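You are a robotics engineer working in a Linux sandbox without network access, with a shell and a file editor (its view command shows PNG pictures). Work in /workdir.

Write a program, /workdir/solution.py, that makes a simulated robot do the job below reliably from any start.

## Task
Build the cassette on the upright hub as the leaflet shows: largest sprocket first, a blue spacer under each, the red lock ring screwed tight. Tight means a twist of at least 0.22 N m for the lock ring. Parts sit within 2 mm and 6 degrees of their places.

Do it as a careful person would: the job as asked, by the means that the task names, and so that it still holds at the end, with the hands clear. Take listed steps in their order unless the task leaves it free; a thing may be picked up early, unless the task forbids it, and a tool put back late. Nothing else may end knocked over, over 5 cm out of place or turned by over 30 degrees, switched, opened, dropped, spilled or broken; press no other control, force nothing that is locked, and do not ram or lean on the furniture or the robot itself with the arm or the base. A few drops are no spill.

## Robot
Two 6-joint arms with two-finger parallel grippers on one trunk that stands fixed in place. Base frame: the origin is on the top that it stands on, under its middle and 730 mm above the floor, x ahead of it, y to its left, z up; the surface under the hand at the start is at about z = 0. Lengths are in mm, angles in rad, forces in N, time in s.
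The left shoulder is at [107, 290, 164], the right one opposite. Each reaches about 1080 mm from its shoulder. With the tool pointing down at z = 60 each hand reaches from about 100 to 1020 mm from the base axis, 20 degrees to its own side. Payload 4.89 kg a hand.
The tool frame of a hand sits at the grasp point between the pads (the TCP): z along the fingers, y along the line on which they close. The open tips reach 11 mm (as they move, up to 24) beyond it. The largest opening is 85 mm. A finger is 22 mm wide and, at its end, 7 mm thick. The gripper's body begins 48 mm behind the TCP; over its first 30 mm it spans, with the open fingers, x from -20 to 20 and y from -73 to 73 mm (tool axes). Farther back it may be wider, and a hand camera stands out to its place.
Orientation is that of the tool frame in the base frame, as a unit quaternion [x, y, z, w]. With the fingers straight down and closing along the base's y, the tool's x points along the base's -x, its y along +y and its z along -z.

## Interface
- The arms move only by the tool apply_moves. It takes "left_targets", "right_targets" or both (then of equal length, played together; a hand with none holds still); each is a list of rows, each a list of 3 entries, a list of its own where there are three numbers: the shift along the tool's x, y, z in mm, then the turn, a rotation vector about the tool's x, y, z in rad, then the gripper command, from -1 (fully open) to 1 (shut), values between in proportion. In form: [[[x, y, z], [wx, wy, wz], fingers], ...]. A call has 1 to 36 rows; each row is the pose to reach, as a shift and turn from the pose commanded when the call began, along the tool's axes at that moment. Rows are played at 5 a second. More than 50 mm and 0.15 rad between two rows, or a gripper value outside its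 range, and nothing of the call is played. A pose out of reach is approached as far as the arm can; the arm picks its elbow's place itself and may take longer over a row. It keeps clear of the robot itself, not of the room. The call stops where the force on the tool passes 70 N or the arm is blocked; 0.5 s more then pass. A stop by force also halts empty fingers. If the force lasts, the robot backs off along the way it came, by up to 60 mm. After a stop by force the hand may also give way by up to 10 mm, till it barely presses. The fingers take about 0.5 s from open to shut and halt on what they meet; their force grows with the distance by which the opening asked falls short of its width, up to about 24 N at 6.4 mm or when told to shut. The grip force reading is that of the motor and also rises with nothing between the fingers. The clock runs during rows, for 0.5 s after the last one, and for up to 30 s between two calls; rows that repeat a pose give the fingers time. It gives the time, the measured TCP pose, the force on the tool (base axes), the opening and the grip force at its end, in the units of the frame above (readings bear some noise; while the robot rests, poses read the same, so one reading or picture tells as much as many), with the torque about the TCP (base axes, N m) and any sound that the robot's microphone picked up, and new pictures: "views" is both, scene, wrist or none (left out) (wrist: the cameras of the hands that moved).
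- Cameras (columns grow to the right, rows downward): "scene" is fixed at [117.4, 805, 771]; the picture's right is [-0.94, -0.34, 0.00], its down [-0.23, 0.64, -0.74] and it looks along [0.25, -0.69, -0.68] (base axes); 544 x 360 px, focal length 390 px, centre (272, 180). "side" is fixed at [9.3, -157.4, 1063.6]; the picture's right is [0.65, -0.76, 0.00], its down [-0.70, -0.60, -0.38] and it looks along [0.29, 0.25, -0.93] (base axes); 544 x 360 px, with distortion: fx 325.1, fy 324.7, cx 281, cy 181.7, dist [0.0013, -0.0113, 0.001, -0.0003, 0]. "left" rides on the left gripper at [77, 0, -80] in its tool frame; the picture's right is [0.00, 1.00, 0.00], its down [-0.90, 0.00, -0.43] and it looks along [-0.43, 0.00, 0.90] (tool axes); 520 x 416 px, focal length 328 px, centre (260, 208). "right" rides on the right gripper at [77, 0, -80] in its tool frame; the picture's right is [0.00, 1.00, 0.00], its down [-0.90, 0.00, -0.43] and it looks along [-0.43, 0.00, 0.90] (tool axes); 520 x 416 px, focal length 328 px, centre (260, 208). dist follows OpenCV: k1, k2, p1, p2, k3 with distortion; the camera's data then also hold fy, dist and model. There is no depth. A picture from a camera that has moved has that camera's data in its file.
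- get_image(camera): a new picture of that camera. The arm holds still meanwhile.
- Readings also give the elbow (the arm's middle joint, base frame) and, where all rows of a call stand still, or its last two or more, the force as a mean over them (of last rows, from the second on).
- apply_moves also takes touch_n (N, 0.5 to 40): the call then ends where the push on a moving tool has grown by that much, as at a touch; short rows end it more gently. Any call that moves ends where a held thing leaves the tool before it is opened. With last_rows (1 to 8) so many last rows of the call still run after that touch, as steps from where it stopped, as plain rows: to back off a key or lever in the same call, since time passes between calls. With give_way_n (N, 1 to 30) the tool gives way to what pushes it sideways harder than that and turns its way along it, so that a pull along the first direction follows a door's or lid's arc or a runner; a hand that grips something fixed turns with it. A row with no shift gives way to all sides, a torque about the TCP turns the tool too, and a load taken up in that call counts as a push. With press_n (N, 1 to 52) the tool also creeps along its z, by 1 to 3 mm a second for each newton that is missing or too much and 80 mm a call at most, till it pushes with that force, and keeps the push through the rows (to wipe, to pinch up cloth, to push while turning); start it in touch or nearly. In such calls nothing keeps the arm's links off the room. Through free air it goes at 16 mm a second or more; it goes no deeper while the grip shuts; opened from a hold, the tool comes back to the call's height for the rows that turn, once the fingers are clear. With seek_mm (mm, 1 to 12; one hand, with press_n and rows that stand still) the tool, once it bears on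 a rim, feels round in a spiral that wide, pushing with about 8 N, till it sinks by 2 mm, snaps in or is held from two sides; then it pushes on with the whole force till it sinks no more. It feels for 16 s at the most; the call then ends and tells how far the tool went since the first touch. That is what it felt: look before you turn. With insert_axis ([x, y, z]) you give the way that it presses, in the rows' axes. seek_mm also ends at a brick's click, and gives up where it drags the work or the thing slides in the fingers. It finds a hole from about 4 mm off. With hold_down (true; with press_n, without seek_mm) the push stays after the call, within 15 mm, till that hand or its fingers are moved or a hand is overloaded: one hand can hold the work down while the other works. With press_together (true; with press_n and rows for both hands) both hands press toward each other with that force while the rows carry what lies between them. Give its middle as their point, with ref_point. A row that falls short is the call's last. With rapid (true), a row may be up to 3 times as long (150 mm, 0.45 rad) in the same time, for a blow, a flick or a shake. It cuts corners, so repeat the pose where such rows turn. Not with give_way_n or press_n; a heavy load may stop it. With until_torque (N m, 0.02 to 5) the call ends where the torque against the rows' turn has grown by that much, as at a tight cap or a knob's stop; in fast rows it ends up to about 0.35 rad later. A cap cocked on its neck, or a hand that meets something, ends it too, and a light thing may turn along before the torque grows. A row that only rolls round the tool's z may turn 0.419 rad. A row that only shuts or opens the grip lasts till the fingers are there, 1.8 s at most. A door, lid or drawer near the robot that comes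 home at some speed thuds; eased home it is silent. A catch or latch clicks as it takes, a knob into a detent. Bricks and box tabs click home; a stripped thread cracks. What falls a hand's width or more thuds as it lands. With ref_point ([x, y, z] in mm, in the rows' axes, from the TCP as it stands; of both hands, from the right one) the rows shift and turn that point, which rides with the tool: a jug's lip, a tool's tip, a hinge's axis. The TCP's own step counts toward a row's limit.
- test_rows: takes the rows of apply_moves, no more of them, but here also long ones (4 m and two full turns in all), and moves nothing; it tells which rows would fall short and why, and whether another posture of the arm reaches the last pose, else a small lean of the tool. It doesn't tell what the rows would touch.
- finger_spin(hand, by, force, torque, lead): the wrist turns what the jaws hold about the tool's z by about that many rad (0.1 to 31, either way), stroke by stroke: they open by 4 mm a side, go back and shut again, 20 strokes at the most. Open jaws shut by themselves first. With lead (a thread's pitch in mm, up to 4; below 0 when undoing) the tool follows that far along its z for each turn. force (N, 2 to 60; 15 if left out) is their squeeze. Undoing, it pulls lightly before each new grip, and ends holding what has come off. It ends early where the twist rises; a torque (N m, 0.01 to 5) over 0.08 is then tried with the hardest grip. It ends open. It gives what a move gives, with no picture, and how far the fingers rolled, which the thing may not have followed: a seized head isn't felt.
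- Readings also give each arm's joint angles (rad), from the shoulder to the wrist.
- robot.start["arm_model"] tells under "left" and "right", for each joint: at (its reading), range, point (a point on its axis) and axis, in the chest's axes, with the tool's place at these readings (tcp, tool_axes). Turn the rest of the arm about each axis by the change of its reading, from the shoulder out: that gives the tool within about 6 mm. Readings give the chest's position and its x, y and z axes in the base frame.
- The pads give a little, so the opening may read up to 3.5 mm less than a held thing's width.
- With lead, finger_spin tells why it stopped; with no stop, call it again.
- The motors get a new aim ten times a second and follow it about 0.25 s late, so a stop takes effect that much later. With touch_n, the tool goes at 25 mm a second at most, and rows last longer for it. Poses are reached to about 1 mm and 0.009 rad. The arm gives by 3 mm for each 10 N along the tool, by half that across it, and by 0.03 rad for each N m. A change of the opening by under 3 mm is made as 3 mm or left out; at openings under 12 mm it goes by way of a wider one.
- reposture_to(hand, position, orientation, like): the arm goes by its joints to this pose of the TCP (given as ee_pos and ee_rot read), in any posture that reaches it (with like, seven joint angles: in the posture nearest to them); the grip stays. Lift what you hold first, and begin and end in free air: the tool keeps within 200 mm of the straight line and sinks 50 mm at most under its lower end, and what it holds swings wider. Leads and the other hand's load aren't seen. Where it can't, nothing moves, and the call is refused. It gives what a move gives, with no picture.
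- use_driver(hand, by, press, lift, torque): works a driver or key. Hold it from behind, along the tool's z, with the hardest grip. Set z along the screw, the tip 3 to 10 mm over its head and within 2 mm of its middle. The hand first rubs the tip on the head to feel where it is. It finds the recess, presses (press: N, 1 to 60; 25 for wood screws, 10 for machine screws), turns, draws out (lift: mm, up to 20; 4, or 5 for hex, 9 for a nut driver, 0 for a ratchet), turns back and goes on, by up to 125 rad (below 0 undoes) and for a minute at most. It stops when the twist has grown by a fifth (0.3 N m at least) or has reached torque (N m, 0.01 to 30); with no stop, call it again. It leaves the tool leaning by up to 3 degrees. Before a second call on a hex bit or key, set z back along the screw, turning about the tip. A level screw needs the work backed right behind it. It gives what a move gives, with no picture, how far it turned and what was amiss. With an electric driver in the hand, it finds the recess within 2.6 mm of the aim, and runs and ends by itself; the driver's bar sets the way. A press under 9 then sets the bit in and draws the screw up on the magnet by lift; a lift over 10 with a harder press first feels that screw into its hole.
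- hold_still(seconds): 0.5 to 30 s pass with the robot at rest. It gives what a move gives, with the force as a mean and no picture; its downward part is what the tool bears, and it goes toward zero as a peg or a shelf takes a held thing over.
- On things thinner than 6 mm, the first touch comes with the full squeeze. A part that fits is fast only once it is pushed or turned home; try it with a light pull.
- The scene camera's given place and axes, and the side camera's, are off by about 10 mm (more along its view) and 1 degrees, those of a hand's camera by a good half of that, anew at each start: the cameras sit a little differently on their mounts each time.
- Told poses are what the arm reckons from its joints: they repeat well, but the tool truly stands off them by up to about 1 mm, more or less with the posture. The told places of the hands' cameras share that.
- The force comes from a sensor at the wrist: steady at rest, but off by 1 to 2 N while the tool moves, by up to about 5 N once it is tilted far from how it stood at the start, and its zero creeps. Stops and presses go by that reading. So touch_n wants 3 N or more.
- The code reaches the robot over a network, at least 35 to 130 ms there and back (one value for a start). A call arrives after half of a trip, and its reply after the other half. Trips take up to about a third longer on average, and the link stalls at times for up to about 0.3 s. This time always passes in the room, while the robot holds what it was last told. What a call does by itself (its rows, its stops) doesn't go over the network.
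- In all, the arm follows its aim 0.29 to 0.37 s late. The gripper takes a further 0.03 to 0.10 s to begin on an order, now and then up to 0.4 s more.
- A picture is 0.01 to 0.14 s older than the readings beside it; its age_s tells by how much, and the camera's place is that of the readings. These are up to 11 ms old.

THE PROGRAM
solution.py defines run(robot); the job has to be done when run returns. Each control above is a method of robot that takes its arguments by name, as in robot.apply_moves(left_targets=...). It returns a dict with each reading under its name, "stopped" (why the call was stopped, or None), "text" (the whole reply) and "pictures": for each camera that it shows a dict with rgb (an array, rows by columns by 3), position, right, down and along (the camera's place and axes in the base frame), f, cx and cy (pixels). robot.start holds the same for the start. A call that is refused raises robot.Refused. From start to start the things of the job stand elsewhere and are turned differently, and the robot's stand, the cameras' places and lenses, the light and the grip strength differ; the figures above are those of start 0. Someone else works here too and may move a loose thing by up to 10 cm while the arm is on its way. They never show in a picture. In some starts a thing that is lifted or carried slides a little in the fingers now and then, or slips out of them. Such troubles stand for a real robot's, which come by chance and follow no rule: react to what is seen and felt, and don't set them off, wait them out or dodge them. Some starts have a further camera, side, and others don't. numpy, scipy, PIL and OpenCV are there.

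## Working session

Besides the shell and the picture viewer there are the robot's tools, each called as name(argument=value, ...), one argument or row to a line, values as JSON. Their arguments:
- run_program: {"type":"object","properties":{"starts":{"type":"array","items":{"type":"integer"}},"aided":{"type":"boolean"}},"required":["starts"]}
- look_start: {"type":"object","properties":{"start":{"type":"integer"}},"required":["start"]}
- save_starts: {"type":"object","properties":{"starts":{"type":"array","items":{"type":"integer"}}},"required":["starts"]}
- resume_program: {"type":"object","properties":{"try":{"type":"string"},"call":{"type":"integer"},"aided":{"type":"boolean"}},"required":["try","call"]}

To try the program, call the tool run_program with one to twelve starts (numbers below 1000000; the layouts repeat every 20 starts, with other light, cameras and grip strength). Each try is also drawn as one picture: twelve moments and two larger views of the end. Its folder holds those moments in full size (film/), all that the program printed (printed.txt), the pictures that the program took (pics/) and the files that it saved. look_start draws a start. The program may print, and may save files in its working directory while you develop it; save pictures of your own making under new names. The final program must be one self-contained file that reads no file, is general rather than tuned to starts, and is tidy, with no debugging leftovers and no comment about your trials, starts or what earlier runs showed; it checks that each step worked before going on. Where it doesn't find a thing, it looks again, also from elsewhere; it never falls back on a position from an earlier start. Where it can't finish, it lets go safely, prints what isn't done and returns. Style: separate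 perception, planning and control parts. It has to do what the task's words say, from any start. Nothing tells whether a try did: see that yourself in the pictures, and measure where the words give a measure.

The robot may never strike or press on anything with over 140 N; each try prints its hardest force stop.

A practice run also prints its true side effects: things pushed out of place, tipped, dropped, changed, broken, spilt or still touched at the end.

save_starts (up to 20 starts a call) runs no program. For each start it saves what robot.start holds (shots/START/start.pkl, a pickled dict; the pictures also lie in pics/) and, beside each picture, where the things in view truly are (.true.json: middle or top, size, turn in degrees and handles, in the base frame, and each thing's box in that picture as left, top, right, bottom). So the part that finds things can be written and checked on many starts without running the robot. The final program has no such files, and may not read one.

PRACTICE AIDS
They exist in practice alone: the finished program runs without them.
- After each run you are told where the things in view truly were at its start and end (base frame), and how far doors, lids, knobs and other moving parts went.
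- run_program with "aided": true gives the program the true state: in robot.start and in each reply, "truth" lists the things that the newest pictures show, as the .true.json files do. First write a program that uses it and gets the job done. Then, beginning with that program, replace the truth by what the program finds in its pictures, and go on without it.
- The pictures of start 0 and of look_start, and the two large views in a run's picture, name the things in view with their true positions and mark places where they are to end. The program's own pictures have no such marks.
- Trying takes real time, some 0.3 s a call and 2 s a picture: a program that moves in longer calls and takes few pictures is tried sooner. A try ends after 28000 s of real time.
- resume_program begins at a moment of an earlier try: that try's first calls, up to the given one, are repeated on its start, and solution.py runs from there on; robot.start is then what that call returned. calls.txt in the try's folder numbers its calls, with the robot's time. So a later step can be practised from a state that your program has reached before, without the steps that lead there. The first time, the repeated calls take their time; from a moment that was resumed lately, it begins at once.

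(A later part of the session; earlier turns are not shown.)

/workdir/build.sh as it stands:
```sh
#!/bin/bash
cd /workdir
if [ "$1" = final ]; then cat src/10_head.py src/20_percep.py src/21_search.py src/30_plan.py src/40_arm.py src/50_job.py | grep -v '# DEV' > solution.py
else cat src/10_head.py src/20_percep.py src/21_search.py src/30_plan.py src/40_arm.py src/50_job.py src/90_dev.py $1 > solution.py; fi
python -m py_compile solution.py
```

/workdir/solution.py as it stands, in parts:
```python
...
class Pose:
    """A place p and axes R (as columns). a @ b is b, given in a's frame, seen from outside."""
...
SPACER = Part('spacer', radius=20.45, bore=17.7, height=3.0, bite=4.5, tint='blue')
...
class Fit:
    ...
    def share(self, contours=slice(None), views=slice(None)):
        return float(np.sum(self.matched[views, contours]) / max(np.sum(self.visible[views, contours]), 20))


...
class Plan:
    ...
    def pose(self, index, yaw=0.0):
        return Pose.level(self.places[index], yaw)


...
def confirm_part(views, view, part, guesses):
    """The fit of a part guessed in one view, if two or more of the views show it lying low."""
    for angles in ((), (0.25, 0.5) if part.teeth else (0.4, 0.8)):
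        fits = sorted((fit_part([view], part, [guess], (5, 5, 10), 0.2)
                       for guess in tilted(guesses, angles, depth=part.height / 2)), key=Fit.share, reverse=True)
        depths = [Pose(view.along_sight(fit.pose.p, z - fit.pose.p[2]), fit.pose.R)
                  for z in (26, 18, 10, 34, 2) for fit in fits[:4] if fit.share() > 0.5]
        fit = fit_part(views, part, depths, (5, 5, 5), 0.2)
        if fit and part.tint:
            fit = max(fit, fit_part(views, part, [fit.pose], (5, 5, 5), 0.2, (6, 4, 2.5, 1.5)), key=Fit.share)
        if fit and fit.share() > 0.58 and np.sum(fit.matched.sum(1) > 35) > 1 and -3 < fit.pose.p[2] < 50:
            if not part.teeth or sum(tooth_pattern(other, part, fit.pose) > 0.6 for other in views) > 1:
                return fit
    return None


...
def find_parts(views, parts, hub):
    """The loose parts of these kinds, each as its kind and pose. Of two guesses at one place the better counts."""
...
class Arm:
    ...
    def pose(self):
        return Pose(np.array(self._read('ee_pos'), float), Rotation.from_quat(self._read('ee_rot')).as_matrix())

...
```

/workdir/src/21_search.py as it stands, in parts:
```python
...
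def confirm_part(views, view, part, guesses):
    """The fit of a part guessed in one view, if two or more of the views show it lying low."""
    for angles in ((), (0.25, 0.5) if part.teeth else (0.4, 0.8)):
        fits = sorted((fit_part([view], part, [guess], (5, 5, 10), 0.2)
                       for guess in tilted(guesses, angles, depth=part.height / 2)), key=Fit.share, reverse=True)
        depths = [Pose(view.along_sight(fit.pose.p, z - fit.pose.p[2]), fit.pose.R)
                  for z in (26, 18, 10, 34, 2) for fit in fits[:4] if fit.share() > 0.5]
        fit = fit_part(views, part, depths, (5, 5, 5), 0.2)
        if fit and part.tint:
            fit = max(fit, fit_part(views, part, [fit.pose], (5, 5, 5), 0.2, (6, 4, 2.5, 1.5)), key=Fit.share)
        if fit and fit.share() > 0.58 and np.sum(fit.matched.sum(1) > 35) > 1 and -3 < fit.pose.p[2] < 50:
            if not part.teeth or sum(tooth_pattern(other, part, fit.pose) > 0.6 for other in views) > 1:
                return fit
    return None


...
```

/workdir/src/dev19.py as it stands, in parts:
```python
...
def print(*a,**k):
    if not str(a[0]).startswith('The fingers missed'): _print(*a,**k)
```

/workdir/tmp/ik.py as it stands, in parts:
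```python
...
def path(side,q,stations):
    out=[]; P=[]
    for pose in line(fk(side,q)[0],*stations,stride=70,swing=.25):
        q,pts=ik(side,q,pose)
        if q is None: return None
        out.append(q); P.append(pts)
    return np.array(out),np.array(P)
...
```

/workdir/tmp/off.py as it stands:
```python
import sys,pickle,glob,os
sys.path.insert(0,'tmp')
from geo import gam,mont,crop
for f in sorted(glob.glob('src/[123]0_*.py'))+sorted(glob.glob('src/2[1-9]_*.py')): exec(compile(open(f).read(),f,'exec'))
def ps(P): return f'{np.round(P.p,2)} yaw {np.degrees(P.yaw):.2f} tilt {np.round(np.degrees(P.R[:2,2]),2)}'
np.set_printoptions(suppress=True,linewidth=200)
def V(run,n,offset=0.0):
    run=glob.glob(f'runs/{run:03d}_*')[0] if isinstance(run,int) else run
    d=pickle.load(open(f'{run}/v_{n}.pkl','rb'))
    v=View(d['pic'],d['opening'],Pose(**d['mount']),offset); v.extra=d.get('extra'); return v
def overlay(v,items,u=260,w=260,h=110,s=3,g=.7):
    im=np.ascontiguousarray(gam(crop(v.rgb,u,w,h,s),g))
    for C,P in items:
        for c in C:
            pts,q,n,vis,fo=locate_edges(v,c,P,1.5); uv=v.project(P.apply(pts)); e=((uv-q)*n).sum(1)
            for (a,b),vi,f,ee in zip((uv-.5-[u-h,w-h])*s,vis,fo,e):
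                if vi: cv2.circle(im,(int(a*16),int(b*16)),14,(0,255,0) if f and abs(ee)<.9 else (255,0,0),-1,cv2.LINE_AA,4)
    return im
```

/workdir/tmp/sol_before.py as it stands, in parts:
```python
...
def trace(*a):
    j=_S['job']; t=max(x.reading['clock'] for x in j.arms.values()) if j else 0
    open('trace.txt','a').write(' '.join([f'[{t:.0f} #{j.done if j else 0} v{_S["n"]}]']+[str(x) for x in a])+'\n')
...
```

View /workdir/tmp/r5.png

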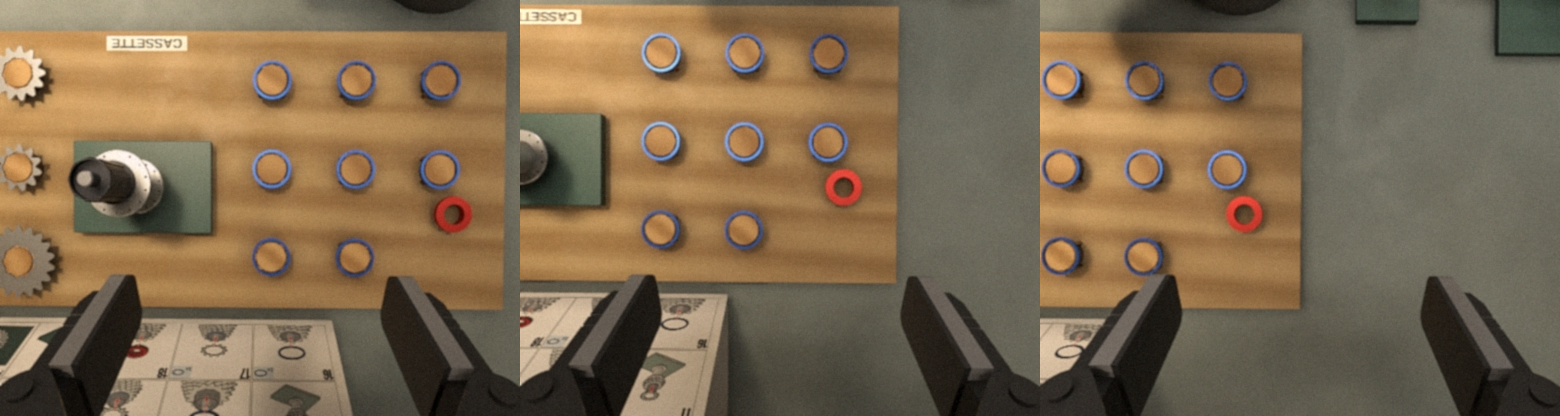

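```bash
cd /workdir; export OMP_NUM_THREADS=1; ./build.sh; sed -i 's/fit.share() > 0.58 and np.sum/fit.share() > LIM and np.sum/' solution.py; cp solution.py tmp/sol_lim.py; ./build.sh final
cat > tmp/t9.py <<'E'
import sys; sys.path.insert(0,'tmp'); sys.path.insert(0,'.')
from off import V
import sol_lim as S, numpy as np, glob, re
S.trace=lambda *a:None; S.LIM=0.35
sets=[]; seen=set()
for d in sorted(glob.glob('runs/04[2349]_*')+glob.glob('runs/05*')+glob.glob('runs/037_*'),reverse=True):
    st=d.split('start')[1]
    if st in seen or not glob.glob(d+'/v_17.pkl'): continue
    seen.add(st); m=re.search(r'v(\d+)\] survey left',open(d+'/trace.txt').read()); n=int(m.group(1)); sets.append((d,[n-2,n-1,n]))
for d,ns in sets[int(sys.argv[1])::2]:
    views=[V(d,n) for n in ns]; h=S.Pose(**views[0].extra['hub']); got=[]
    S.count_teeth=lambda views,part,fit:(got.append((part,fit)),(part,fit.pose))[1]
    S.find_parts(views,[S.SPACER,S.LOCK_RING],h)
    true=lambda p: min(np.hypot(p[0]-h.p[0]-x,p[1]-h.p[1]-y) for x in (-115,-20,75) for y in (140,230,320))<4
    print(d[5:],'true',sorted(round(f.share(),2) for k,f in got if k is S.SPACER and true(f.pose.p))[:3],sum(k is S.SPACER and true(f.pose.p) for k,f in got),'other',[(k.name[:2],round(f.share(),2),np.round(f.pose.p).astype(int).tolist()) for k,f in got if not(k is S.SPACER and true(f.pose.p))],flush=True)
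E
(timeout 200 python tmp/t9.py 0 > tmp/t7a.txt 2>&1 & timeout 200 python tmp/t9.py 1 > tmp/t7b.txt 2>&1; wait); cat tmp/t7a.txt tmp/t7b.txt | cut -c1-170
```

```text
051_start610009 true [0.67, 0.68, 0.8] 8 other [('lo', 0.86, [430, 443, 23])]
051_start480015 true [0.66, 0.68, 0.71] 8 other [('lo', 0.94, [384, 510, 15])]
050_start7 true [0.73, 0.74, 0.86] 8 other [('lo', 0.99, [389, 371, 21])]
049_start3 true [0.72, 0.72, 0.85] 8 other [('lo', 1.0, [438, 400, 22])]
044_start32 true [0.56, 0.64, 0.65] 8 other [('lo', 0.78, [362, 433, 23])]
044_start30 true [0.64, 0.68, 0.76] 8 other [('lo', 0.98, [317, 465, 22])]
043_start34 true [0.61, 0.62, 0.66] 8 other [('lo', 0.82, [395, 479, 23])]
042_start8 true [0.7, 0.72, 0.78] 8 other [('lo', 1.0, [440, 429, 22])]
042_start60017 true [0.68, 0.69, 0.73] 8 other [('lo', 0.99, [447, 432, 23])]
042_start4014 true [0.69, 0.73, 0.73] 8 other [('lo', 0.98, [395, 479, 22])]
042_start3013 true [0.76, 0.77, 0.79] 8 other [('lo', 0.97, [330, 459, 21])]
042_start123459 true [0.64, 0.66, 0.67] 8 other [('lo', 0.94, [377, 433, 22])]
037_start62 true [0.75, 0.77, 0.82] 8 other []
037_start41 true [0.79, 0.79, 0.8] 8 other [('lo', 0.98, [355, 382, 22])]
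037_start127 true [0.59, 0.6, 0.61] 8 other [('lo', 0.85, [388, 371, 23])]
037_start1009 true [0.66, 0.67, 0.8] 8 other [('lo', 0.99, [431, 444, 22])]
051_start5 true [0.59, 0.62, 0.63] 8 other [('lo', 0.9, [400, 504, 18])]
050_start9 true [0.79, 0.8, 0.8] 8 other [('lo', 1.0, [431, 443, 21])]
050_start1 true [0.74, 0.77, 0.8] 8 other [('lo', 0.98, [354, 383, 22])]
049_start0 true [0.72, 0.72, 0.82] 8 other [('lo', 0.99, [464, 398, 22])]
044_start31 true [0.77, 0.77, 0.79] 8 other [('lo', 1.0, [325, 464, 22])]
044_start28 true [0.7, 0.78, 0.83] 8 other [('lo', 1.0, [441, 430, 22])]
043_start33 true [0.77, 0.79, 0.85] 8 other [('lo', 0.98, [330, 458, 22])]
042_start70018 true [0.61, 0.69, 0.75] 8 other [('lo', 0.97, [378, 389, 23])]
042_start6 true [0.72, 0.77, 0.85] 8 other [('lo', 0.93, [404, 510, 14])]
042_start345676 true [0.67, 0.68, 0.83] 8 other [('lo', 0.98, [369, 360, 22])]
042_start2011 true [0.63, 0.7, 0.72] 8 other [('lo', 0.97, [325, 464, 23])]
037_start83 true [0.69, 0.69, 0.79] 8 other [('lo', 0.99, [436, 400, 23])]
037_start50015 true [0.67, 0.68, 0.68] 8 other [('lo', 0.92, [383, 511, 14])]
037_start146 true [0.6, 0.6, 0.61] 8 other [('lo', 0.85, [404, 509, 13])]
037_start104 true [0.75, 0.82, 0.85] 8 other [('lo', 0.94, [366, 488, 22])]
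```

```bash
cd /workdir; python - <<'E'
p='src/21_search.py'; s=open(p).read()
s=s.replace('''    """The fit of a part guessed in one view, if two or more of the views show it lying low."""
''','''    """The fit of a part guessed in one view, if two or more of the views show it lying low."""
    least = 0.48 if part is SPACER else 0.58  # A spacer's narrow wall blurs from afar.
''')
s=s.replace('if fit and fit.share() > 0.58 and np.sum','if fit and fit.share() > least and np.sum')
open(p,'w').write(s)
E
./build.sh final; sed -n '/^def confirm_part/,/^def count_teeth/p' solution.py; awk 'length>120{print FILENAME": "FNR}' solution.py; grep -c "DEV\|trace" solution.py; cp solution.py old/solution_v3_final.py; rm -rf old/src_v3; cp -r src old/src_v3
OMP_NUM_THREADS=1 python - <<'E'
import sys; sys.path.insert(0,'tmp'); sys.path.insert(0,'.')
from off import V
import solution as S, numpy as np
for d in ('runs/044_start32','runs/051_start5'):
    views=[V(d,n) for n in (15,16,17)]
    print([k.name[:2] for k,p in S.find_parts(views,list(dict.fromkeys(S.STACK)),S.Pose(**views[0].extra['hub']))])
E
md5sum solution.py
```

```text
def confirm_part(views, view, part, guesses):
    """The fit of a part guessed in one view, if two or more of the views show it lying low."""
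    least = 0.48 if part is SPACER else 0.58  # A spacer's narrow wall blurs from afar.
    for angles in ((), (0.25, 0.5) if part.teeth else (0.4, 0.8)):
        fits = sorted((fit_part([view], part, [guess], (5, 5, 10), 0.2)
                       for guess in tilted(guesses, angles, depth=part.height / 2)), key=Fit.share, reverse=True)
        depths = [Pose(view.along_sight(fit.pose.p, z - fit.pose.p[2]), fit.pose.R)
                  for z in (26, 18, 10, 34, 2) for fit in fits[:4] if fit.share() > 0.5]
        fit = fit_part(views, part, depths, (5, 5, 5), 0.2)
        if fit and part.tint:
            fit = max(fit, fit_part(views, part, [fit.pose], (5, 5, 5), 0.2, (6, 4, 2.5, 1.5)), key=Fit.share)
        if fit and fit.share() > least and np.sum(fit.matched.sum(1) > 35) > 1 and -3 < fit.pose.p[2] < 50:
            if not part.teeth or sum(tooth_pattern(other, part, fit.pose) > 0.6 for other in views) > 1:
                return fit
    return None


def count_teeth(views, part, fit):
0
['lo', 'sp', 'sp', 'sp', 'sp', 'sp', 'sp', 'sp', 'sp']
['lo', 'sp', 'sp', 'sp', 'sp', 'sp', 'sp', 'sp', 'sp']
ef36ef873bdceb5c3d2de895c2c4890c  solution.py
```

run_program(
  starts=[111112,222215,333309,444406,555500,666603,777711,888814,999916,121217,232318,343402],
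)

```text
start 111112: the program ran to its end; ended at 1075 s after 595 calls; force stops 0; side effects: none; picture: runs/052_start111112/film.png
truly, at the start (base frame, mm): cassette spacer middle [220.0, 235.0, 26.0], turned -90.0 degrees; eighteen tooth sprocket middle [417.0, -40.0, 25.0], turned -90.0 degrees; cassette spacer middle [220.0, 325.0, 26.0], turned -90.0 degrees; seventeen tooth sprocket middle [213.0, -145.0, 25.0], turned -73.0 degrees; cassette spacer middle [220.0, 415.0, 26.0], turned -90.0 degrees; sixteen tooth sprocket middle [417.0, -250.0, 25.0], turned -56.0 degrees; cassette spacer middle [315.0, 235.0, 26.0], turned -90.0 degrees; fifteen tooth sprocket middle [315.0, -145.0, 25.0], turned -39.0 degrees; cassette spacer middle [315.0, 325.0, 26.0], turned -90.0 degrees; fourteen tooth sprocket middle [417.0, -145.0, 25.0], turned -22.0 degrees; cassette spacer middle [315.0, 415.0, 26.0], turned -90.0 degrees; thirteen tooth sprocket middle [213.0, -40.0, 25.0], turned -5.0 degrees; cassette spacer middle [410.0, 235.0, 26.0], turned -90.0 degrees; twelve tooth sprocket middle [315.0, -250.0, 25.0], turned 12.0 degrees; cassette spacer middle [410.0, 325.0, 26.0], turned -90.0 degrees; eleven tooth sprocket middle [315.0, -40.0, 25.0], turned 29.0 degrees
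truly, at the end (base frame, mm): cassette spacer middle [335.0, 95.0, 107.0], turned -100.0 degrees; eighteen tooth sprocket middle [335.0, 95.0, 100.0], turned -90.0 degrees; cassette spacer middle [335.0, 95.0, 102.0], turned -100.0 degrees; seventeen tooth sprocket middle [335.0, 95.0, 105.0], turned -90.0 degrees; cassette spacer middle [335.0, 95.0, 97.0], turned -109.0 degrees; sixteen tooth sprocket middle [335.0, 95.0, 109.0], turned -89.0 degrees; cassette spacer middle [335.0, 95.0, 121.0], turned -99.0 degrees; fifteen tooth sprocket middle [335.0, 95.0, 114.0], turned -91.0 degrees; cassette spacer middle [335.0, 95.0, 117.0], turned -100.0 degrees; fourteen tooth sprocket middle [335.0, 95.0, 119.0], turned -90.0 degrees; cassette spacer middle [335.0, 95.0, 112.0], turned -100.0 degrees; thirteen tooth sprocket middle [335.0, 95.0, 124.0], turned -90.0 degrees; cassette spacer middle [335.0, 95.0, 131.0], turned -101.0 degrees; twelve tooth sprocket middle [335.0, 95.0, 129.0], turned 29.0 degrees; cassette spacer middle [335.0, 95.0, 126.0], turned -99.0 degrees; eleven tooth sprocket middle [335.0, 95.0, 133.0], turned -91.0 degrees
Trying again: the spacer is not where it was.
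The cassette is built and the lock ring is tight.

start 222215: the program ran to its end; ended at 1242 s after 683 calls; force stops 0; side effects: none; picture: runs/052_start222215/film.png
truly, at the start (base frame, mm): cassette spacer middle [220.0, 235.0, 26.0], turned -90.0 degrees; eighteen tooth sprocket middle [417.0, -40.0, 25.0], turned -90.0 degrees; cassette spacer middle [220.0, 325.0, 26.0], turned -90.0 degrees; seventeen tooth sprocket middle [213.0, -145.0, 25.0], turned -73.0 degrees; cassette spacer middle [220.0, 415.0, 26.0], turned -90.0 degrees; sixteen tooth sprocket middle [417.0, -250.0, 25.0], turned -56.0 degrees; cassette spacer middle [315.0, 235.0, 26.0], turned -90.0 degrees; fifteen tooth sprocket middle [315.0, -145.0, 25.0], turned -39.0 degrees; cassette spacer middle [315.0, 325.0, 26.0], turned -90.0 degrees; fourteen tooth sprocket middle [417.0, -145.0, 25.0], turned -22.0 degrees; cassette spacer middle [315.0, 415.0, 26.0], turned -90.0 degrees; thirteen tooth sprocket middle [213.0, -40.0, 25.0], turned -5.0 degrees; cassette spacer middle [410.0, 235.0, 26.0], turned -90.0 degrees; twelve tooth sprocket middle [315.0, -250.0, 25.0], turned 12.0 degrees; eleven tooth sprocket middle [315.0, -40.0, 25.0], turned 29.0 degrees; lock ring middle [384.0, 507.0, 11.0], turned 105.0 degrees
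truly, at the end (base frame, mm): cassette spacer middle [335.0, 95.0, 97.0], turned -100.0 degrees; eighteen tooth sprocket middle [335.0, 95.0, 100.0], turned -90.0 degrees; cassette spacer middle [335.0, 95.0, 102.0], turned -100.0 degrees; seventeen tooth sprocket middle [335.0, 95.0, 105.0], turned -90.0 degrees; cassette spacer middle [335.0, 95.0, 107.0], turned -100.0 degrees; sixteen tooth sprocket middle [335.0, 95.0, 109.0], turned -90.0 degrees; cassette spacer middle [335.0, 95.0, 112.0], turned -100.0 degrees; fifteen tooth sprocket middle [335.0, 95.0, 114.0], turned -89.0 degrees; cassette spacer middle [335.0, 95.0, 117.0], turned -100.0 degrees; fourteen tooth sprocket middle [335.0, 95.0, 119.0], turned -90.0 degrees; cassette spacer middle [335.0, 95.0, 121.0], turned -100.0 degrees; thirteen tooth sprocket middle [335.0, 95.0, 124.0], turned -90.0 degrees; cassette spacer middle [335.0, 95.0, 126.0], turned -100.0 degrees; twelve tooth sprocket middle [335.0, 95.0, 129.0], turned 29.0 degrees; cassette spacer middle [335.0, 95.0, 131.0], turned -101.0 degrees; eleven tooth sprocket middle [335.0, 95.0, 134.0], turned -92.0 degrees
Trying again: the spacer is not where it was.
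Trying again: the spacer is not where it was.
Trying again: the spacer is not where it was.
Trying again: the spacer is not where it was.
The cassette is built and the lock ring is tight.

start 333309: the program ran to its end; ended at 1196 s after 709 calls; force stops 0; side effects: none; picture: runs/052_start333309/film.png
truly, at the start (base frame, mm): cassette spacer middle [220.0, 235.0, 26.0], turned -90.0 degrees; eighteen tooth sprocket middle [417.0, -40.0, 25.0], turned -90.0 degrees; cassette spacer middle [220.0, 325.0, 26.0], turned -90.0 degrees; seventeen tooth sprocket middle [213.0, -145.0, 25.0], turned -73.0 degrees; cassette spacer middle [220.0, 415.0, 26.0], turned -90.0 degrees; sixteen tooth sprocket middle [417.0, -250.0, 25.0], turned -56.0 degrees; cassette spacer middle [315.0, 235.0, 26.0], turned -90.0 degrees; fifteen tooth sprocket middle [315.0, -145.0, 25.0], turned -39.0 degrees; cassette spacer middle [315.0, 325.0, 26.0], turned -90.0 degrees; fourteen tooth sprocket middle [417.0, -145.0, 25.0], turned -22.0 degrees; cassette spacer middle [315.0, 415.0, 26.0], turned -90.0 degrees; thirteen tooth sprocket middle [213.0, -40.0, 25.0], turned -5.0 degrees; cassette spacer middle [410.0, 235.0, 26.0], turned -90.0 degrees; twelve tooth sprocket middle [315.0, -250.0, 25.0], turned 12.0 degrees; cassette spacer middle [410.0, 325.0, 26.0], turned -90.0 degrees; eleven tooth sprocket middle [315.0, -40.0, 25.0], turned 29.0 degrees
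truly, at the end (base frame, mm): cassette spacer middle [335.0, 95.0, 107.0], turned -101.0 degrees; eighteen tooth sprocket middle [335.0, 95.0, 100.0], turned -90.0 degrees; cassette spacer middle [335.0, 95.0, 102.0], turned -100.0 degrees; seventeen tooth sprocket middle [335.0, 95.0, 105.0], turned -90.0 degrees; cassette spacer middle [335.0, 95.0, 97.0], turned -100.0 degrees; sixteen tooth sprocket middle [335.0, 95.0, 109.0], turned -91.0 degrees; cassette spacer middle [335.0, 95.0, 121.0], turned -99.0 degrees; fifteen tooth sprocket middle [335.0, 95.0, 114.0], turned -90.0 degrees; cassette spacer middle [335.0, 95.0, 117.0], turned -100.0 degrees; fourteen tooth sprocket middle [335.0, 95.0, 119.0], turned -91.0 degrees; cassette spacer middle [335.0, 95.0, 112.0], turned -101.0 degrees; thirteen tooth sprocket middle [335.0, 95.0, 124.0], turned -90.0 degrees; cassette spacer middle [335.0, 95.0, 131.0], turned -102.0 degrees; twelve tooth sprocket middle [335.0, 95.0, 129.0], turned 29.0 degrees; eleven tooth sprocket middle [335.0, 96.0, 133.0], turned -92.0 degrees; lock ring middle [335.0, 95.0, 135.0], turned 12.0 degrees
Trying again: the spacer is not where it was.
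Trying again: the spacer is not where it was.
Trying again: the spacer is not where it was.
Trying again: the spacer is not where it was.
Trying again: the spacer is not where it was.
The cassette is built and the lock ring is tight.

start 444406: the program ran to its end; ended at 997 s after 531 calls; force stops 0; side effects: none; picture: runs/052_start444406/film.png
truly, at the start (base frame, mm): cassette spacer middle [270.0, 235.0, 26.0], turned -90.0 degrees; eighteen tooth sprocket middle [467.0, -40.0, 25.0], turned -90.0 degrees; cassette spacer middle [270.0, 325.0, 26.0], turned -90.0 degrees; seventeen tooth sprocket middle [263.0, -145.0, 25.0], turned -73.0 degrees; cassette spacer middle [270.0, 415.0, 26.0], turned -90.0 degrees; sixteen tooth sprocket middle [467.0, -250.0, 25.0], turned -56.0 degrees; cassette spacer middle [365.0, 235.0, 26.0], turned -90.0 degrees; fifteen tooth sprocket middle [365.0, -145.0, 25.0], turned -39.0 degrees; cassette spacer middle [365.0, 325.0, 26.0], turned -90.0 degrees; fourteen tooth sprocket middle [467.0, -145.0, 25.0], turned -22.0 degrees; cassette spacer middle [365.0, 415.0, 26.0], turned -90.0 degrees; thirteen tooth sprocket middle [263.0, -40.0, 25.0], turned -5.0 degrees; cassette spacer middle [460.0, 235.0, 26.0], turned -90.0 degrees; twelve tooth sprocket middle [365.0, -250.0, 25.0], turned 12.0 degrees; cassette spacer middle [460.0, 325.0, 26.0], turned -90.0 degrees; eleven tooth sprocket middle [365.0, -40.0, 25.0], turned 29.0 degrees
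truly, at the end (base frame, mm): cassette spacer middle [385.0, 95.0, 107.0], turned -111.0 degrees; eighteen tooth sprocket middle [385.0, 95.0, 100.0], turned -90.0 degrees; cassette spacer middle [385.0, 95.0, 102.0], turned -100.0 degrees; seventeen tooth sprocket middle [385.0, 95.0, 105.0], turned -90.0 degrees; cassette spacer middle [385.0, 95.0, 97.0], turned -100.0 degrees; sixteen tooth sprocket middle [385.0, 95.0, 109.0], turned -90.0 degrees; cassette spacer middle [385.0, 95.0, 121.0], turned -100.0 degrees; fifteen tooth sprocket middle [385.0, 95.0, 114.0], turned -90.0 degrees; cassette spacer middle [385.0, 95.0, 117.0], turned -100.0 degrees; fourteen tooth sprocket middle [385.0, 95.0, 119.0], turned -90.0 degrees; cassette spacer middle [385.0, 95.0, 112.0], turned -98.0 degrees; thirteen tooth sprocket middle [385.0, 95.0, 124.0], turned -91.0 degrees; cassette spacer middle [385.0, 95.0, 131.0], turned -101.0 degrees; twelve tooth sprocket middle [385.0, 95.0, 129.0], turned 29.0 degrees; cassette spacer middle [385.0, 95.0, 126.0], turned -100.0 degrees; eleven tooth sprocket middle [385.0, 94.0, 133.0], turned -92.0 degrees
The cassette is built and the lock ring is tight.

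start 555500: the program ran to its end; ended at 1031 s after 577 calls; force stops 0; side effects: none; picture: runs/052_start555500/film.png
truly, at the start (base frame, mm): cassette spacer middle [220.0, 235.0, 26.0], turned -90.0 degrees; eighteen tooth sprocket middle [417.0, -40.0, 25.0], turned -90.0 degrees; cassette spacer middle [220.0, 325.0, 26.0], turned -90.0 degrees; seventeen tooth sprocket middle [213.0, -145.0, 25.0], turned -73.0 degrees; cassette spacer middle [220.0, 415.0, 26.0], turned -90.0 degrees; sixteen tooth sprocket middle [417.0, -250.0, 25.0], turned -56.0 degrees; cassette spacer middle [315.0, 235.0, 26.0], turned -90.0 degrees; fifteen tooth sprocket middle [315.0, -145.0, 25.0], turned -39.0 degrees; cassette spacer middle [315.0, 325.0, 26.0], turned -90.0 degrees; fourteen tooth sprocket middle [417.0, -145.0, 25.0], turned -22.0 degrees; cassette spacer middle [315.0, 415.0, 26.0], turned -90.0 degrees; thirteen tooth sprocket middle [213.0, -40.0, 25.0], turned -5.0 degrees; cassette spacer middle [410.0, 235.0, 26.0], turned -90.0 degrees; twelve tooth sprocket middle [315.0, -250.0, 25.0], turned 12.0 degrees; cassette spacer middle [410.0, 325.0, 26.0], turned -90.0 degrees; eleven tooth sprocket middle [315.0, -40.0, 25.0], turned 29.0 degrees
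truly, at the end (base frame, mm): cassette spacer middle [335.0, 95.0, 107.0], turned -100.0 degrees; eighteen tooth sprocket middle [335.0, 95.0, 100.0], turned -90.0 degrees; cassette spacer middle [335.0, 95.0, 102.0], turned -100.0 degrees; seventeen tooth sprocket middle [335.0, 95.0, 105.0], turned -90.0 degrees; cassette spacer middle [335.0, 95.0, 97.0], turned -99.0 degrees; sixteen tooth sprocket middle [335.0, 95.0, 109.0], turned -90.0 degrees; cassette spacer middle [335.0, 95.0, 121.0], turned -100.0 degrees; fifteen tooth sprocket middle [335.0, 95.0, 114.0], turned -90.0 degrees; cassette spacer middle [335.0, 95.0, 117.0], turned -100.0 degrees; fourteen tooth sprocket middle [335.0, 95.0, 119.0], turned -90.0 degrees; cassette spacer middle [335.0, 95.0, 112.0], turned -100.0 degrees; thirteen tooth sprocket middle [335.0, 95.0, 124.0], turned -91.0 degrees; cassette spacer middle [335.0, 95.0, 131.0], turned -102.0 degrees; twelve tooth sprocket middle [335.0, 95.0, 129.0], turned 29.0 degrees; cassette spacer middle [335.0, 95.0, 126.0], turned -102.0 degrees; eleven tooth sprocket middle [335.0, 95.0, 133.0], turned -92.0 degrees
Trying again: the hub is not where it was.
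The cassette is built and the lock ring is tight.

start 666603: the program ran to its end; ended at 1279 s after 728 calls; force stops 0; side effects: none; picture: runs/052_start666603/film.png
truly, at the start (base frame, mm): cassette spacer middle [220.0, 235.0, 26.0], turned -90.0 degrees; eighteen tooth sprocket middle [417.0, -40.0, 25.0], turned -90.0 degrees; cassette spacer middle [220.0, 325.0, 26.0], turned -90.0 degrees; seventeen tooth sprocket middle [213.0, -145.0, 25.0], turned -73.0 degrees; cassette spacer middle [220.0, 415.0, 26.0], turned -90.0 degrees; sixteen tooth sprocket middle [417.0, -250.0, 25.0], turned -56.0 degrees; cassette spacer middle [315.0, 235.0, 26.0], turned -90.0 degrees; fifteen tooth sprocket middle [315.0, -145.0, 25.0], turned -39.0 degrees; cassette spacer middle [315.0, 325.0, 26.0], turned -90.0 degrees; fourteen tooth sprocket middle [417.0, -145.0, 25.0], turned -22.0 degrees; cassette spacer middle [315.0, 415.0, 26.0], turned -90.0 degrees; thirteen tooth sprocket middle [213.0, -40.0, 25.0], turned -5.0 degrees; cassette spacer middle [410.0, 235.0, 26.0], turned -90.0 degrees; twelve tooth sprocket middle [315.0, -250.0, 25.0], turned 12.0 degrees; cassette spacer middle [410.0, 325.0, 26.0], turned -90.0 degrees; eleven tooth sprocket middle [315.0, -40.0, 25.0], turned 29.0 degrees
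truly, at the end (base frame, mm): cassette spacer middle [335.0, 95.0, 107.0], turned -100.0 degrees; eighteen tooth sprocket middle [335.0, 95.0, 100.0], turned -90.0 degrees; cassette spacer middle [335.0, 95.0, 102.0], turned -100.0 degrees; seventeen tooth sprocket middle [335.0, 95.0, 105.0], turned -90.0 degrees; cassette spacer middle [335.0, 95.0, 97.0], turned -100.0 degrees; sixteen tooth sprocket middle [335.0, 95.0, 109.0], turned -89.0 degrees; cassette spacer middle [335.0, 95.0, 117.0], turned -100.0 degrees; fifteen tooth sprocket middle [335.0, 95.0, 114.0], turned -90.0 degrees; cassette spacer middle [335.0, 95.0, 112.0], turned -100.0 degrees; fourteen tooth sprocket middle [335.0, 95.0, 119.0], turned -90.0 degrees; cassette spacer middle [335.0, 95.0, 121.0], turned -100.0 degrees; thirteen tooth sprocket middle [335.0, 95.0, 124.0], turned -90.0 degrees; cassette spacer middle [335.0, 95.0, 126.0], turned -113.0 degrees; twelve tooth sprocket middle [335.0, 95.0, 129.0], turned 30.0 degrees; cassette spacer middle [335.0, 95.0, 131.0], turned -100.0 degrees; eleven tooth sprocket middle [334.0, 95.0, 134.0], turned -91.0 degrees
Trying again: the 15-tooth sprocket is not in the fingers as it was.
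The fingers missed the 15-tooth sprocket.
The fingers missed the 15-tooth sprocket.
The fingers missed the 15-tooth sprocket.
The fingers missed the 15-tooth sprocket.
The fingers missed the 15-tooth sprocket.
The 11-tooth sprocket is not in its place.
The cassette is built and the lock ring is tight.

start 777711: the program ran to its end; ended at 1036 s after 592 calls; force stops 0; side effects: none; picture: runs/052_start777711/film.png
truly, at the start (base frame, mm): cassette spacer middle [220.0, 235.0, 26.0], turned -90.0 degrees; eighteen tooth sprocket middle [417.0, -40.0, 25.0], turned -90.0 degrees; cassette spacer middle [220.0, 325.0, 26.0], turned -90.0 degrees; seventeen tooth sprocket middle [213.0, -145.0, 25.0], turned -73.0 degrees; cassette spacer middle [220.0, 415.0, 26.0], turned -90.0 degrees; sixteen tooth sprocket middle [417.0, -250.0, 25.0], turned -56.0 degrees; cassette spacer middle [315.0, 235.0, 26.0], turned -90.0 degrees; fifteen tooth sprocket middle [315.0, -145.0, 25.0], turned -39.0 degrees; cassette spacer middle [315.0, 325.0, 26.0], turned -90.0 degrees; fourteen tooth sprocket middle [417.0, -145.0, 25.0], turned -22.0 degrees; cassette spacer middle [315.0, 415.0, 26.0], turned -90.0 degrees; thirteen tooth sprocket middle [213.0, -40.0, 25.0], turned -5.0 degrees; cassette spacer middle [410.0, 235.0, 26.0], turned -90.0 degrees; twelve tooth sprocket middle [315.0, -250.0, 25.0], turned 12.0 degrees; cassette spacer middle [410.0, 325.0, 26.0], turned -90.0 degrees; eleven tooth sprocket middle [315.0, -40.0, 25.0], turned 29.0 degrees
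truly, at the end (base frame, mm): cassette spacer middle [335.0, 95.0, 107.0], turned -100.0 degrees; eighteen tooth sprocket middle [335.0, 95.0, 100.0], turned -90.0 degrees; cassette spacer middle [335.0, 95.0, 102.0], turned -100.0 degrees; seventeen tooth sprocket middle [335.0, 95.0, 105.0], turned -89.0 degrees; cassette spacer middle [335.0, 95.0, 97.0], turned -100.0 degrees; sixteen tooth sprocket middle [335.0, 95.0, 109.0], turned -90.0 degrees; cassette spacer middle [335.0, 95.0, 121.0], turned -99.0 degrees; fifteen tooth sprocket middle [335.0, 95.0, 114.0], turned -89.0 degrees; cassette spacer middle [335.0, 95.0, 117.0], turned -99.0 degrees; fourteen tooth sprocket middle [335.0, 95.0, 119.0], turned -89.0 degrees; cassette spacer middle [335.0, 95.0, 112.0], turned -100.0 degrees; thirteen tooth sprocket middle [335.0, 95.0, 124.0], turned -90.0 degrees; cassette spacer middle [335.0, 95.0, 131.0], turned -100.0 degrees; twelve tooth sprocket middle [335.0, 95.0, 129.0], turned 29.0 degrees; cassette spacer middle [335.0, 95.0, 126.0], turned -94.0 degrees; eleven tooth sprocket middle [335.0, 95.0, 133.0], turned -93.0 degrees
The cassette is built and the lock ring is tight.

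start 888814: the program ran to its end; ended at 1025 s after 551 calls; force stops 0; side effects: none; picture: runs/052_start888814/film.png
truly, at the start (base frame, mm): cassette spacer middle [220.0, 235.0, 26.0], turned -90.0 degrees; eighteen tooth sprocket middle [417.0, -40.0, 25.0], turned -90.0 degrees; cassette spacer middle [220.0, 325.0, 26.0], turned -90.0 degrees; seventeen tooth sprocket middle [213.0, -145.0, 25.0], turned -73.0 degrees; cassette spacer middle [220.0, 415.0, 26.0], turned -90.0 degrees; sixteen tooth sprocket middle [417.0, -250.0, 25.0], turned -56.0 degrees; cassette spacer middle [315.0, 235.0, 26.0], turned -90.0 degrees; fifteen tooth sprocket middle [315.0, -145.0, 25.0], turned -39.0 degrees; cassette spacer middle [315.0, 325.0, 26.0], turned -90.0 degrees; fourteen tooth sprocket middle [417.0, -145.0, 25.0], turned -22.0 degrees; cassette spacer middle [315.0, 415.0, 26.0], turned -90.0 degrees; thirteen tooth sprocket middle [213.0, -40.0, 25.0], turned -5.0 degrees; cassette spacer middle [410.0, 235.0, 26.0], turned -90.0 degrees; twelve tooth sprocket middle [315.0, -250.0, 25.0], turned 12.0 degrees; cassette spacer middle [410.0, 325.0, 26.0], turned -90.0 degrees; eleven tooth sprocket middle [315.0, -40.0, 25.0], turned 29.0 degrees
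truly, at the end (base frame, mm): cassette spacer middle [335.0, 95.0, 107.0], turned -100.0 degrees; eighteen tooth sprocket middle [335.0, 95.0, 100.0], turned -90.0 degrees; cassette spacer middle [335.0, 95.0, 102.0], turned -100.0 degrees; seventeen tooth sprocket middle [335.0, 95.0, 105.0], turned -90.0 degrees; cassette spacer middle [335.0, 95.0, 97.0], turned -100.0 degrees; sixteen tooth sprocket middle [335.0, 95.0, 109.0], turned -90.0 degrees; cassette spacer middle [335.0, 95.0, 121.0], turned -100.0 degrees; fifteen tooth sprocket middle [335.0, 95.0, 114.0], turned -90.0 degrees; cassette spacer middle [335.0, 95.0, 117.0], turned -100.0 degrees; fourteen tooth sprocket middle [335.0, 95.0, 119.0], turned -90.0 degrees; cassette spacer middle [335.0, 95.0, 112.0], turned -100.0 degrees; thirteen tooth sprocket middle [335.0, 95.0, 124.0], turned -90.0 degrees; cassette spacer middle [335.0, 95.0, 126.0], turned -101.0 degrees; twelve tooth sprocket middle [335.0, 95.0, 129.0], turned 30.0 degrees; cassette spacer middle [335.0, 95.0, 131.0], turned -100.0 degrees; eleven tooth sprocket middle [336.0, 95.0, 134.0], turned -92.0 degrees
The cassette is built and the lock ring is tight.

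start 999916: the program ran to its end; ended at 1110 s after 629 calls; force stops 0; side effects: none; picture: runs/052_start999916/film.png
truly, at the start (base frame, mm): cassette spacer middle [220.0, 235.0, 26.0], turned -90.0 degrees; eighteen tooth sprocket middle [417.0, -40.0, 25.0], turned -90.0 degrees; cassette spacer middle [220.0, 325.0, 26.0], turned -90.0 degrees; seventeen tooth sprocket middle [213.0, -145.0, 25.0], turned -73.0 degrees; cassette spacer middle [220.0, 415.0, 26.0], turned -90.0 degrees; sixteen tooth sprocket middle [417.0, -250.0, 25.0], turned -56.0 degrees; cassette spacer middle [315.0, 235.0, 26.0], turned -90.0 degrees; fifteen tooth sprocket middle [315.0, -145.0, 25.0], turned -39.0 degrees; cassette spacer middle [315.0, 325.0, 26.0], turned -90.0 degrees; fourteen tooth sprocket middle [417.0, -145.0, 25.0], turned -22.0 degrees; cassette spacer middle [315.0, 415.0, 26.0], turned -90.0 degrees; thirteen tooth sprocket middle [213.0, -40.0, 25.0], turned -5.0 degrees; cassette spacer middle [410.0, 235.0, 26.0], turned -90.0 degrees; twelve tooth sprocket middle [315.0, -250.0, 25.0], turned 12.0 degrees; cassette spacer middle [410.0, 325.0, 26.0], turned -90.0 degrees; eleven tooth sprocket middle [315.0, -40.0, 25.0], turned 29.0 degrees
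truly, at the end (base frame, mm): cassette spacer middle [335.0, 95.0, 97.0], turned -100.0 degrees; eighteen tooth sprocket middle [335.0, 95.0, 100.0], turned -90.0 degrees; cassette spacer middle [335.0, 95.0, 102.0], turned -100.0 degrees; seventeen tooth sprocket middle [335.0, 95.0, 105.0], turned -90.0 degrees; cassette spacer middle [335.0, 95.0, 107.0], turned -90.0 degrees; sixteen tooth sprocket middle [335.0, 95.0, 109.0], turned -90.0 degrees; cassette spacer middle [335.0, 95.0, 112.0], turned -101.0 degrees; fifteen tooth sprocket middle [335.0, 95.0, 114.0], turned -91.0 degrees; cassette spacer middle [335.0, 95.0, 117.0], turned -100.0 degrees; fourteen tooth sprocket middle [335.0, 95.0, 119.0], turned -90.0 degrees; cassette spacer middle [335.0, 95.0, 121.0], turned -100.0 degrees; thirteen tooth sprocket middle [335.0, 95.0, 124.0], turned -91.0 degrees; cassette spacer middle [335.0, 95.0, 126.0], turned -101.0 degrees; twelve tooth sprocket middle [335.0, 95.0, 129.0], turned 28.0 degrees; cassette spacer middle [335.0, 95.0, 131.0], turned -103.0 degrees; eleven tooth sprocket middle [335.0, 95.0, 134.0], turned -92.0 degrees
Trying again: the right hand did not get through (stopped in row 8 (right hand): the held thing left the tool; the commanded pose is now the measured one).
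Trying again: the lock ring is not where it was.
The cassette is built and the lock ring is tight.

start 121217: the program ran to its end; ended at 945 s after 558 calls; force stops 0; side effects: none; picture: runs/052_start121217/film.png
truly, at the start (base frame, mm): cassette spacer middle [220.0, 235.0, 26.0], turned -90.0 degrees; eighteen tooth sprocket middle [417.0, -40.0, 25.0], turned -90.0 degrees; cassette spacer middle [220.0, 325.0, 26.0], turned -90.0 degrees; seventeen tooth sprocket middle [213.0, -145.0, 25.0], turned -73.0 degrees; cassette spacer middle [220.0, 415.0, 26.0], turned -90.0 degrees; sixteen tooth sprocket middle [417.0, -250.0, 25.0], turned -56.0 degrees; cassette spacer middle [315.0, 235.0, 26.0], turned -90.0 degrees; fifteen tooth sprocket middle [315.0, -145.0, 25.0], turned -39.0 degrees; cassette spacer middle [315.0, 325.0, 26.0], turned -90.0 degrees; fourteen tooth sprocket middle [417.0, -145.0, 25.0], turned -22.0 degrees; cassette spacer middle [315.0, 415.0, 26.0], turned -90.0 degrees; thirteen tooth sprocket middle [213.0, -40.0, 25.0], turned -5.0 degrees; cassette spacer middle [410.0, 235.0, 26.0], turned -90.0 degrees; twelve tooth sprocket middle [315.0, -250.0, 25.0], turned 12.0 degrees; cassette spacer middle [410.0, 325.0, 26.0], turned -90.0 degrees; eleven tooth sprocket middle [315.0, -40.0, 25.0], turned 29.0 degrees
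truly, at the end (base frame, mm): cassette spacer middle [335.0, 95.0, 107.0], turned -100.0 degrees; eighteen tooth sprocket middle [335.0, 95.0, 100.0], turned -90.0 degrees; cassette spacer middle [335.0, 95.0, 97.0], turned -100.0 degrees; seventeen tooth sprocket middle [335.0, 95.0, 105.0], turned -90.0 degrees; cassette spacer middle [335.0, 95.0, 102.0], turned -100.0 degrees; sixteen tooth sprocket middle [335.0, 95.0, 109.0], turned -90.0 degrees; cassette spacer middle [335.0, 95.0, 121.0], turned -100.0 degrees; fifteen tooth sprocket middle [335.0, 95.0, 114.0], turned -90.0 degrees; cassette spacer middle [335.0, 95.0, 117.0], turned -100.0 degrees; fourteen tooth sprocket middle [335.0, 95.0, 119.0], turned -89.0 degrees; cassette spacer middle [335.0, 95.0, 112.0], turned -100.0 degrees; thirteen tooth sprocket middle [335.0, 95.0, 124.0], turned -90.0 degrees; cassette spacer middle [335.0, 95.0, 131.0], turned -101.0 degrees; twelve tooth sprocket middle [335.0, 95.0, 129.0], turned 30.0 degrees; cassette spacer middle [335.0, 95.0, 126.0], turned -99.0 degrees; eleven tooth sprocket middle [334.0, 96.0, 134.0], turned -92.0 degrees
The cassette is built and the lock ring is tight.

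start 232318: the program ran to its end; ended at 1083 s after 611 calls; force stops 0; side effects: none; picture: runs/052_start232318/film.png
truly, at the start (base frame, mm): cassette spacer middle [220.0, 235.0, 26.0], turned -90.0 degrees; eighteen tooth sprocket middle [417.0, -40.0, 25.0], turned -90.0 degrees; cassette spacer middle [220.0, 325.0, 26.0], turned -90.0 degrees; seventeen tooth sprocket middle [213.0, -145.0, 25.0], turned -73.0 degrees; cassette spacer middle [220.0, 415.0, 26.0], turned -90.0 degrees; sixteen tooth sprocket middle [417.0, -250.0, 25.0], turned -56.0 degrees; cassette spacer middle [315.0, 235.0, 26.0], turned -90.0 degrees; fifteen tooth sprocket middle [315.0, -145.0, 25.0], turned -39.0 degrees; cassette spacer middle [315.0, 325.0, 26.0], turned -90.0 degrees; fourteen tooth sprocket middle [417.0, -145.0, 25.0], turned -22.0 degrees; cassette spacer middle [315.0, 415.0, 26.0], turned -90.0 degrees; thirteen tooth sprocket middle [213.0, -40.0, 25.0], turned -5.0 degrees; cassette spacer middle [410.0, 235.0, 26.0], turned -90.0 degrees; twelve tooth sprocket middle [315.0, -250.0, 25.0], turned 12.0 degrees; cassette spacer middle [410.0, 325.0, 26.0], turned -90.0 degrees; eleven tooth sprocket middle [315.0, -40.0, 25.0], turned 29.0 degrees
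truly, at the end (base frame, mm): cassette spacer middle [335.0, 95.0, 102.0], turned -100.0 degrees; eighteen tooth sprocket middle [335.0, 95.0, 100.0], turned -91.0 degrees; cassette spacer middle [335.0, 95.0, 97.0], turned -91.0 degrees; seventeen tooth sprocket middle [335.0, 95.0, 105.0], turned -90.0 degrees; cassette spacer middle [335.0, 95.0, 107.0], turned -100.0 degrees; sixteen tooth sprocket middle [335.0, 95.0, 109.0], turned -90.0 degrees; cassette spacer middle [335.0, 95.0, 112.0], turned -100.0 degrees; fifteen tooth sprocket middle [335.0, 95.0, 114.0], turned -90.0 degrees; cassette spacer middle [335.0, 95.0, 117.0], turned -100.0 degrees; fourteen tooth sprocket middle [335.0, 95.0, 119.0], turned -90.0 degrees; cassette spacer middle [335.0, 95.0, 121.0], turned -100.0 degrees; thirteen tooth sprocket middle [335.0, 95.0, 124.0], turned -91.0 degrees; cassette spacer middle [335.0, 95.0, 126.0], turned -101.0 degrees; twelve tooth sprocket middle [335.0, 95.0, 129.0], turned 29.0 degrees; cassette spacer middle [335.0, 95.0, 131.0], turned -110.0 degrees; eleven tooth sprocket middle [335.0, 95.0, 134.0], turned -91.0 degrees
Trying again: the right hand did not get through (stopped in row 5 (right hand): the held thing left the tool; the commanded pose is now the measured one).
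The cassette is built and the lock ring is tight.

start 343402: the program ran to its end; ended at 1020 s after 541 calls; force stops 0; side effects: none; picture: runs/052_start343402/film.png
truly, at the start (base frame, mm): cassette spacer middle [270.0, 185.0, 26.0], turned -90.0 degrees; eighteen tooth sprocket middle [467.0, -90.0, 25.0], turned -90.0 degrees; cassette spacer middle [270.0, 275.0, 26.0], turned -90.0 degrees; seventeen tooth sprocket middle [263.0, -195.0, 25.0], turned -73.0 degrees; cassette spacer middle [270.0, 365.0, 26.0], turned -90.0 degrees; sixteen tooth sprocket middle [467.0, -300.0, 25.0], turned -56.0 degrees; cassette spacer middle [365.0, 185.0, 26.0], turned -90.0 degrees; fifteen tooth sprocket middle [365.0, -195.0, 25.0], turned -39.0 degrees; cassette spacer middle [365.0, 275.0, 26.0], turned -90.0 degrees; fourteen tooth sprocket middle [467.0, -195.0, 25.0], turned -22.0 degrees; cassette spacer middle [365.0, 365.0, 26.0], turned -90.0 degrees; thirteen tooth sprocket middle [263.0, -90.0, 25.0], turned -5.0 degrees; cassette spacer middle [460.0, 185.0, 26.0], turned -90.0 degrees; twelve tooth sprocket middle [365.0, -300.0, 25.0], turned 12.0 degrees; cassette spacer middle [460.0, 275.0, 26.0], turned -90.0 degrees; eleven tooth sprocket middle [365.0, -90.0, 25.0], turned 29.0 degrees
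truly, at the end (base frame, mm): cassette spacer middle [385.0, 45.0, 102.0], turned -108.0 degrees; eighteen tooth sprocket middle [385.0, 45.0, 100.0], turned -90.0 degrees; cassette spacer middle [384.0, 45.0, 107.0], turned -100.0 degrees; seventeen tooth sprocket middle [385.0, 45.0, 105.0], turned -90.0 degrees; cassette spacer middle [384.0, 45.0, 97.0], turned -99.0 degrees; sixteen tooth sprocket middle [384.0, 45.0, 109.0], turned -91.0 degrees; cassette spacer middle [385.0, 45.0, 121.0], turned -101.0 degrees; fifteen tooth sprocket middle [385.0, 45.0, 114.0], turned -89.0 degrees; cassette spacer middle [385.0, 45.0, 117.0], turned -99.0 degrees; fourteen tooth sprocket middle [385.0, 45.0, 119.0], turned -91.0 degrees; cassette spacer middle [384.0, 45.0, 112.0], turned -100.0 degrees; thirteen tooth sprocket middle [385.0, 45.0, 124.0], turned -91.0 degrees; cassette spacer middle [385.0, 45.0, 131.0], turned -100.0 degrees; twelve tooth sprocket middle [385.0, 45.0, 129.0], turned 29.0 degrees; cassette spacer middle [385.0, 45.0, 126.0], turned -101.0 degrees; eleven tooth sprocket middle [385.0, 45.0, 134.0], turned -91.0 degrees
Trying again: the 17-tooth sprocket did not go down.
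The cassette is built and the lock ring is tight.
```

```bash
cd /workdir; md5sum solution.py old/solution_v3_final.py; ls runs/052_start111112 runs/052_start111112/film; ls runs/052_start111112/pics | tail -5; for d in runs/052_*; do echo "== $d"; grep -n "finger_spin" $d/calls.txt | cut -c1-260; done; cat tmp/seq.py
```

```text
ef36ef873bdceb5c3d2de895c2c4890c  solution.py
ef36ef873bdceb5c3d2de895c2c4890c  old/solution_v3_final.py
runs/052_start111112:
calls.txt
film
film.png
pics
printed.txt
solution.py

runs/052_start111112/film:
00_0s.png
01_27s.png
02_79s.png
03_132s.png
04_164s.png
05_239s.png
06_297s.png
07_430s.png
08_532s.png
09_662s.png
10_953s.png
11_1075s.png
627_left.png
634_left.json
634_left.png
640_left.json
640_left.png
== runs/052_start111112
575:575 953.1 s finger_spin
581:581 1041.7 s finger_spin
587:587 1065.0 s finger_spin
== runs/052_start121217
544:544 861.1 s finger_spin
550:550 933.9 s finger_spin
== runs/052_start222215
663:663 1123.7 s finger_spin
669:669 1204.0 s finger_spin
675:675 1231.3 s finger_spin
== runs/052_start232318
591:591 971.0 s finger_spin
597:597 1047.7 s finger_spin
603:603 1073.3 s finger_spin
== runs/052_start333309
689:689 1081.4 s finger_spin
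695:695 1158.4 s finger_spin
701:701 1186.8 s finger_spin
== runs/052_start343402
521:521 896.7 s finger_spin
527:527 986.8 s finger_spin
533:533 1010.6 s finger_spin
== runs/052_start444406
511:511 882.4 s finger_spin
517:517 959.2 s finger_spin
523:523 986.9 s finger_spin
== runs/052_start555500
541:541 885.0 s finger_spin
547:547 960.7 s finger_spin
563:563 1003.2 s finger_spin
569:569 1021.3 s finger_spin
== runs/052_start666603
714:714 1194.9 s finger_spin
720:720 1267.5 s finger_spin
== runs/052_start777711
572:572 915.5 s finger_spin
578:578 995.1 s finger_spin
584:584 1025.2 s finger_spin
== runs/052_start888814
537:537 937.0 s finger_spin
543:543 1013.2 s finger_spin
== runs/052_start999916
609:609 994.3 s finger_spin
615:615 1072.0 s finger_spin
621:621 1100.5 s finger_spin
import json,glob,re,sys,numpy as np
d,lo,hi=sys.argv[1],int(sys.argv[2]),int(sys.argv[3])
calls={int(l.split()[0]):l.split()[1:] for l in open(d+'/calls.txt') if l[0].isdigit()}
fs=sorted(glob.glob(d+'/pics/*.json'),key=lambda f:int(re.search(r'(\d+)_',f.split('/')[-1]).group(1)))
for f in fs:
    n=int(f.split('/')[-1].split('_')[0])
    if lo<n<hi:
        j=json.load(open(f)); r=np.array(j['right']); y=round(np.degrees(np.arctan2(r[1],r[0]))-90)
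        p=np.array(j['position'])
        if len(sys.argv)>4 or p[2]<200 or p[2]>390: print(f.split('/')[-1][:-5].replace('right','R').replace('left','L'),calls.get(n,[''])[0],np.round(p).astype(int),y,end=' | ')
print()
```

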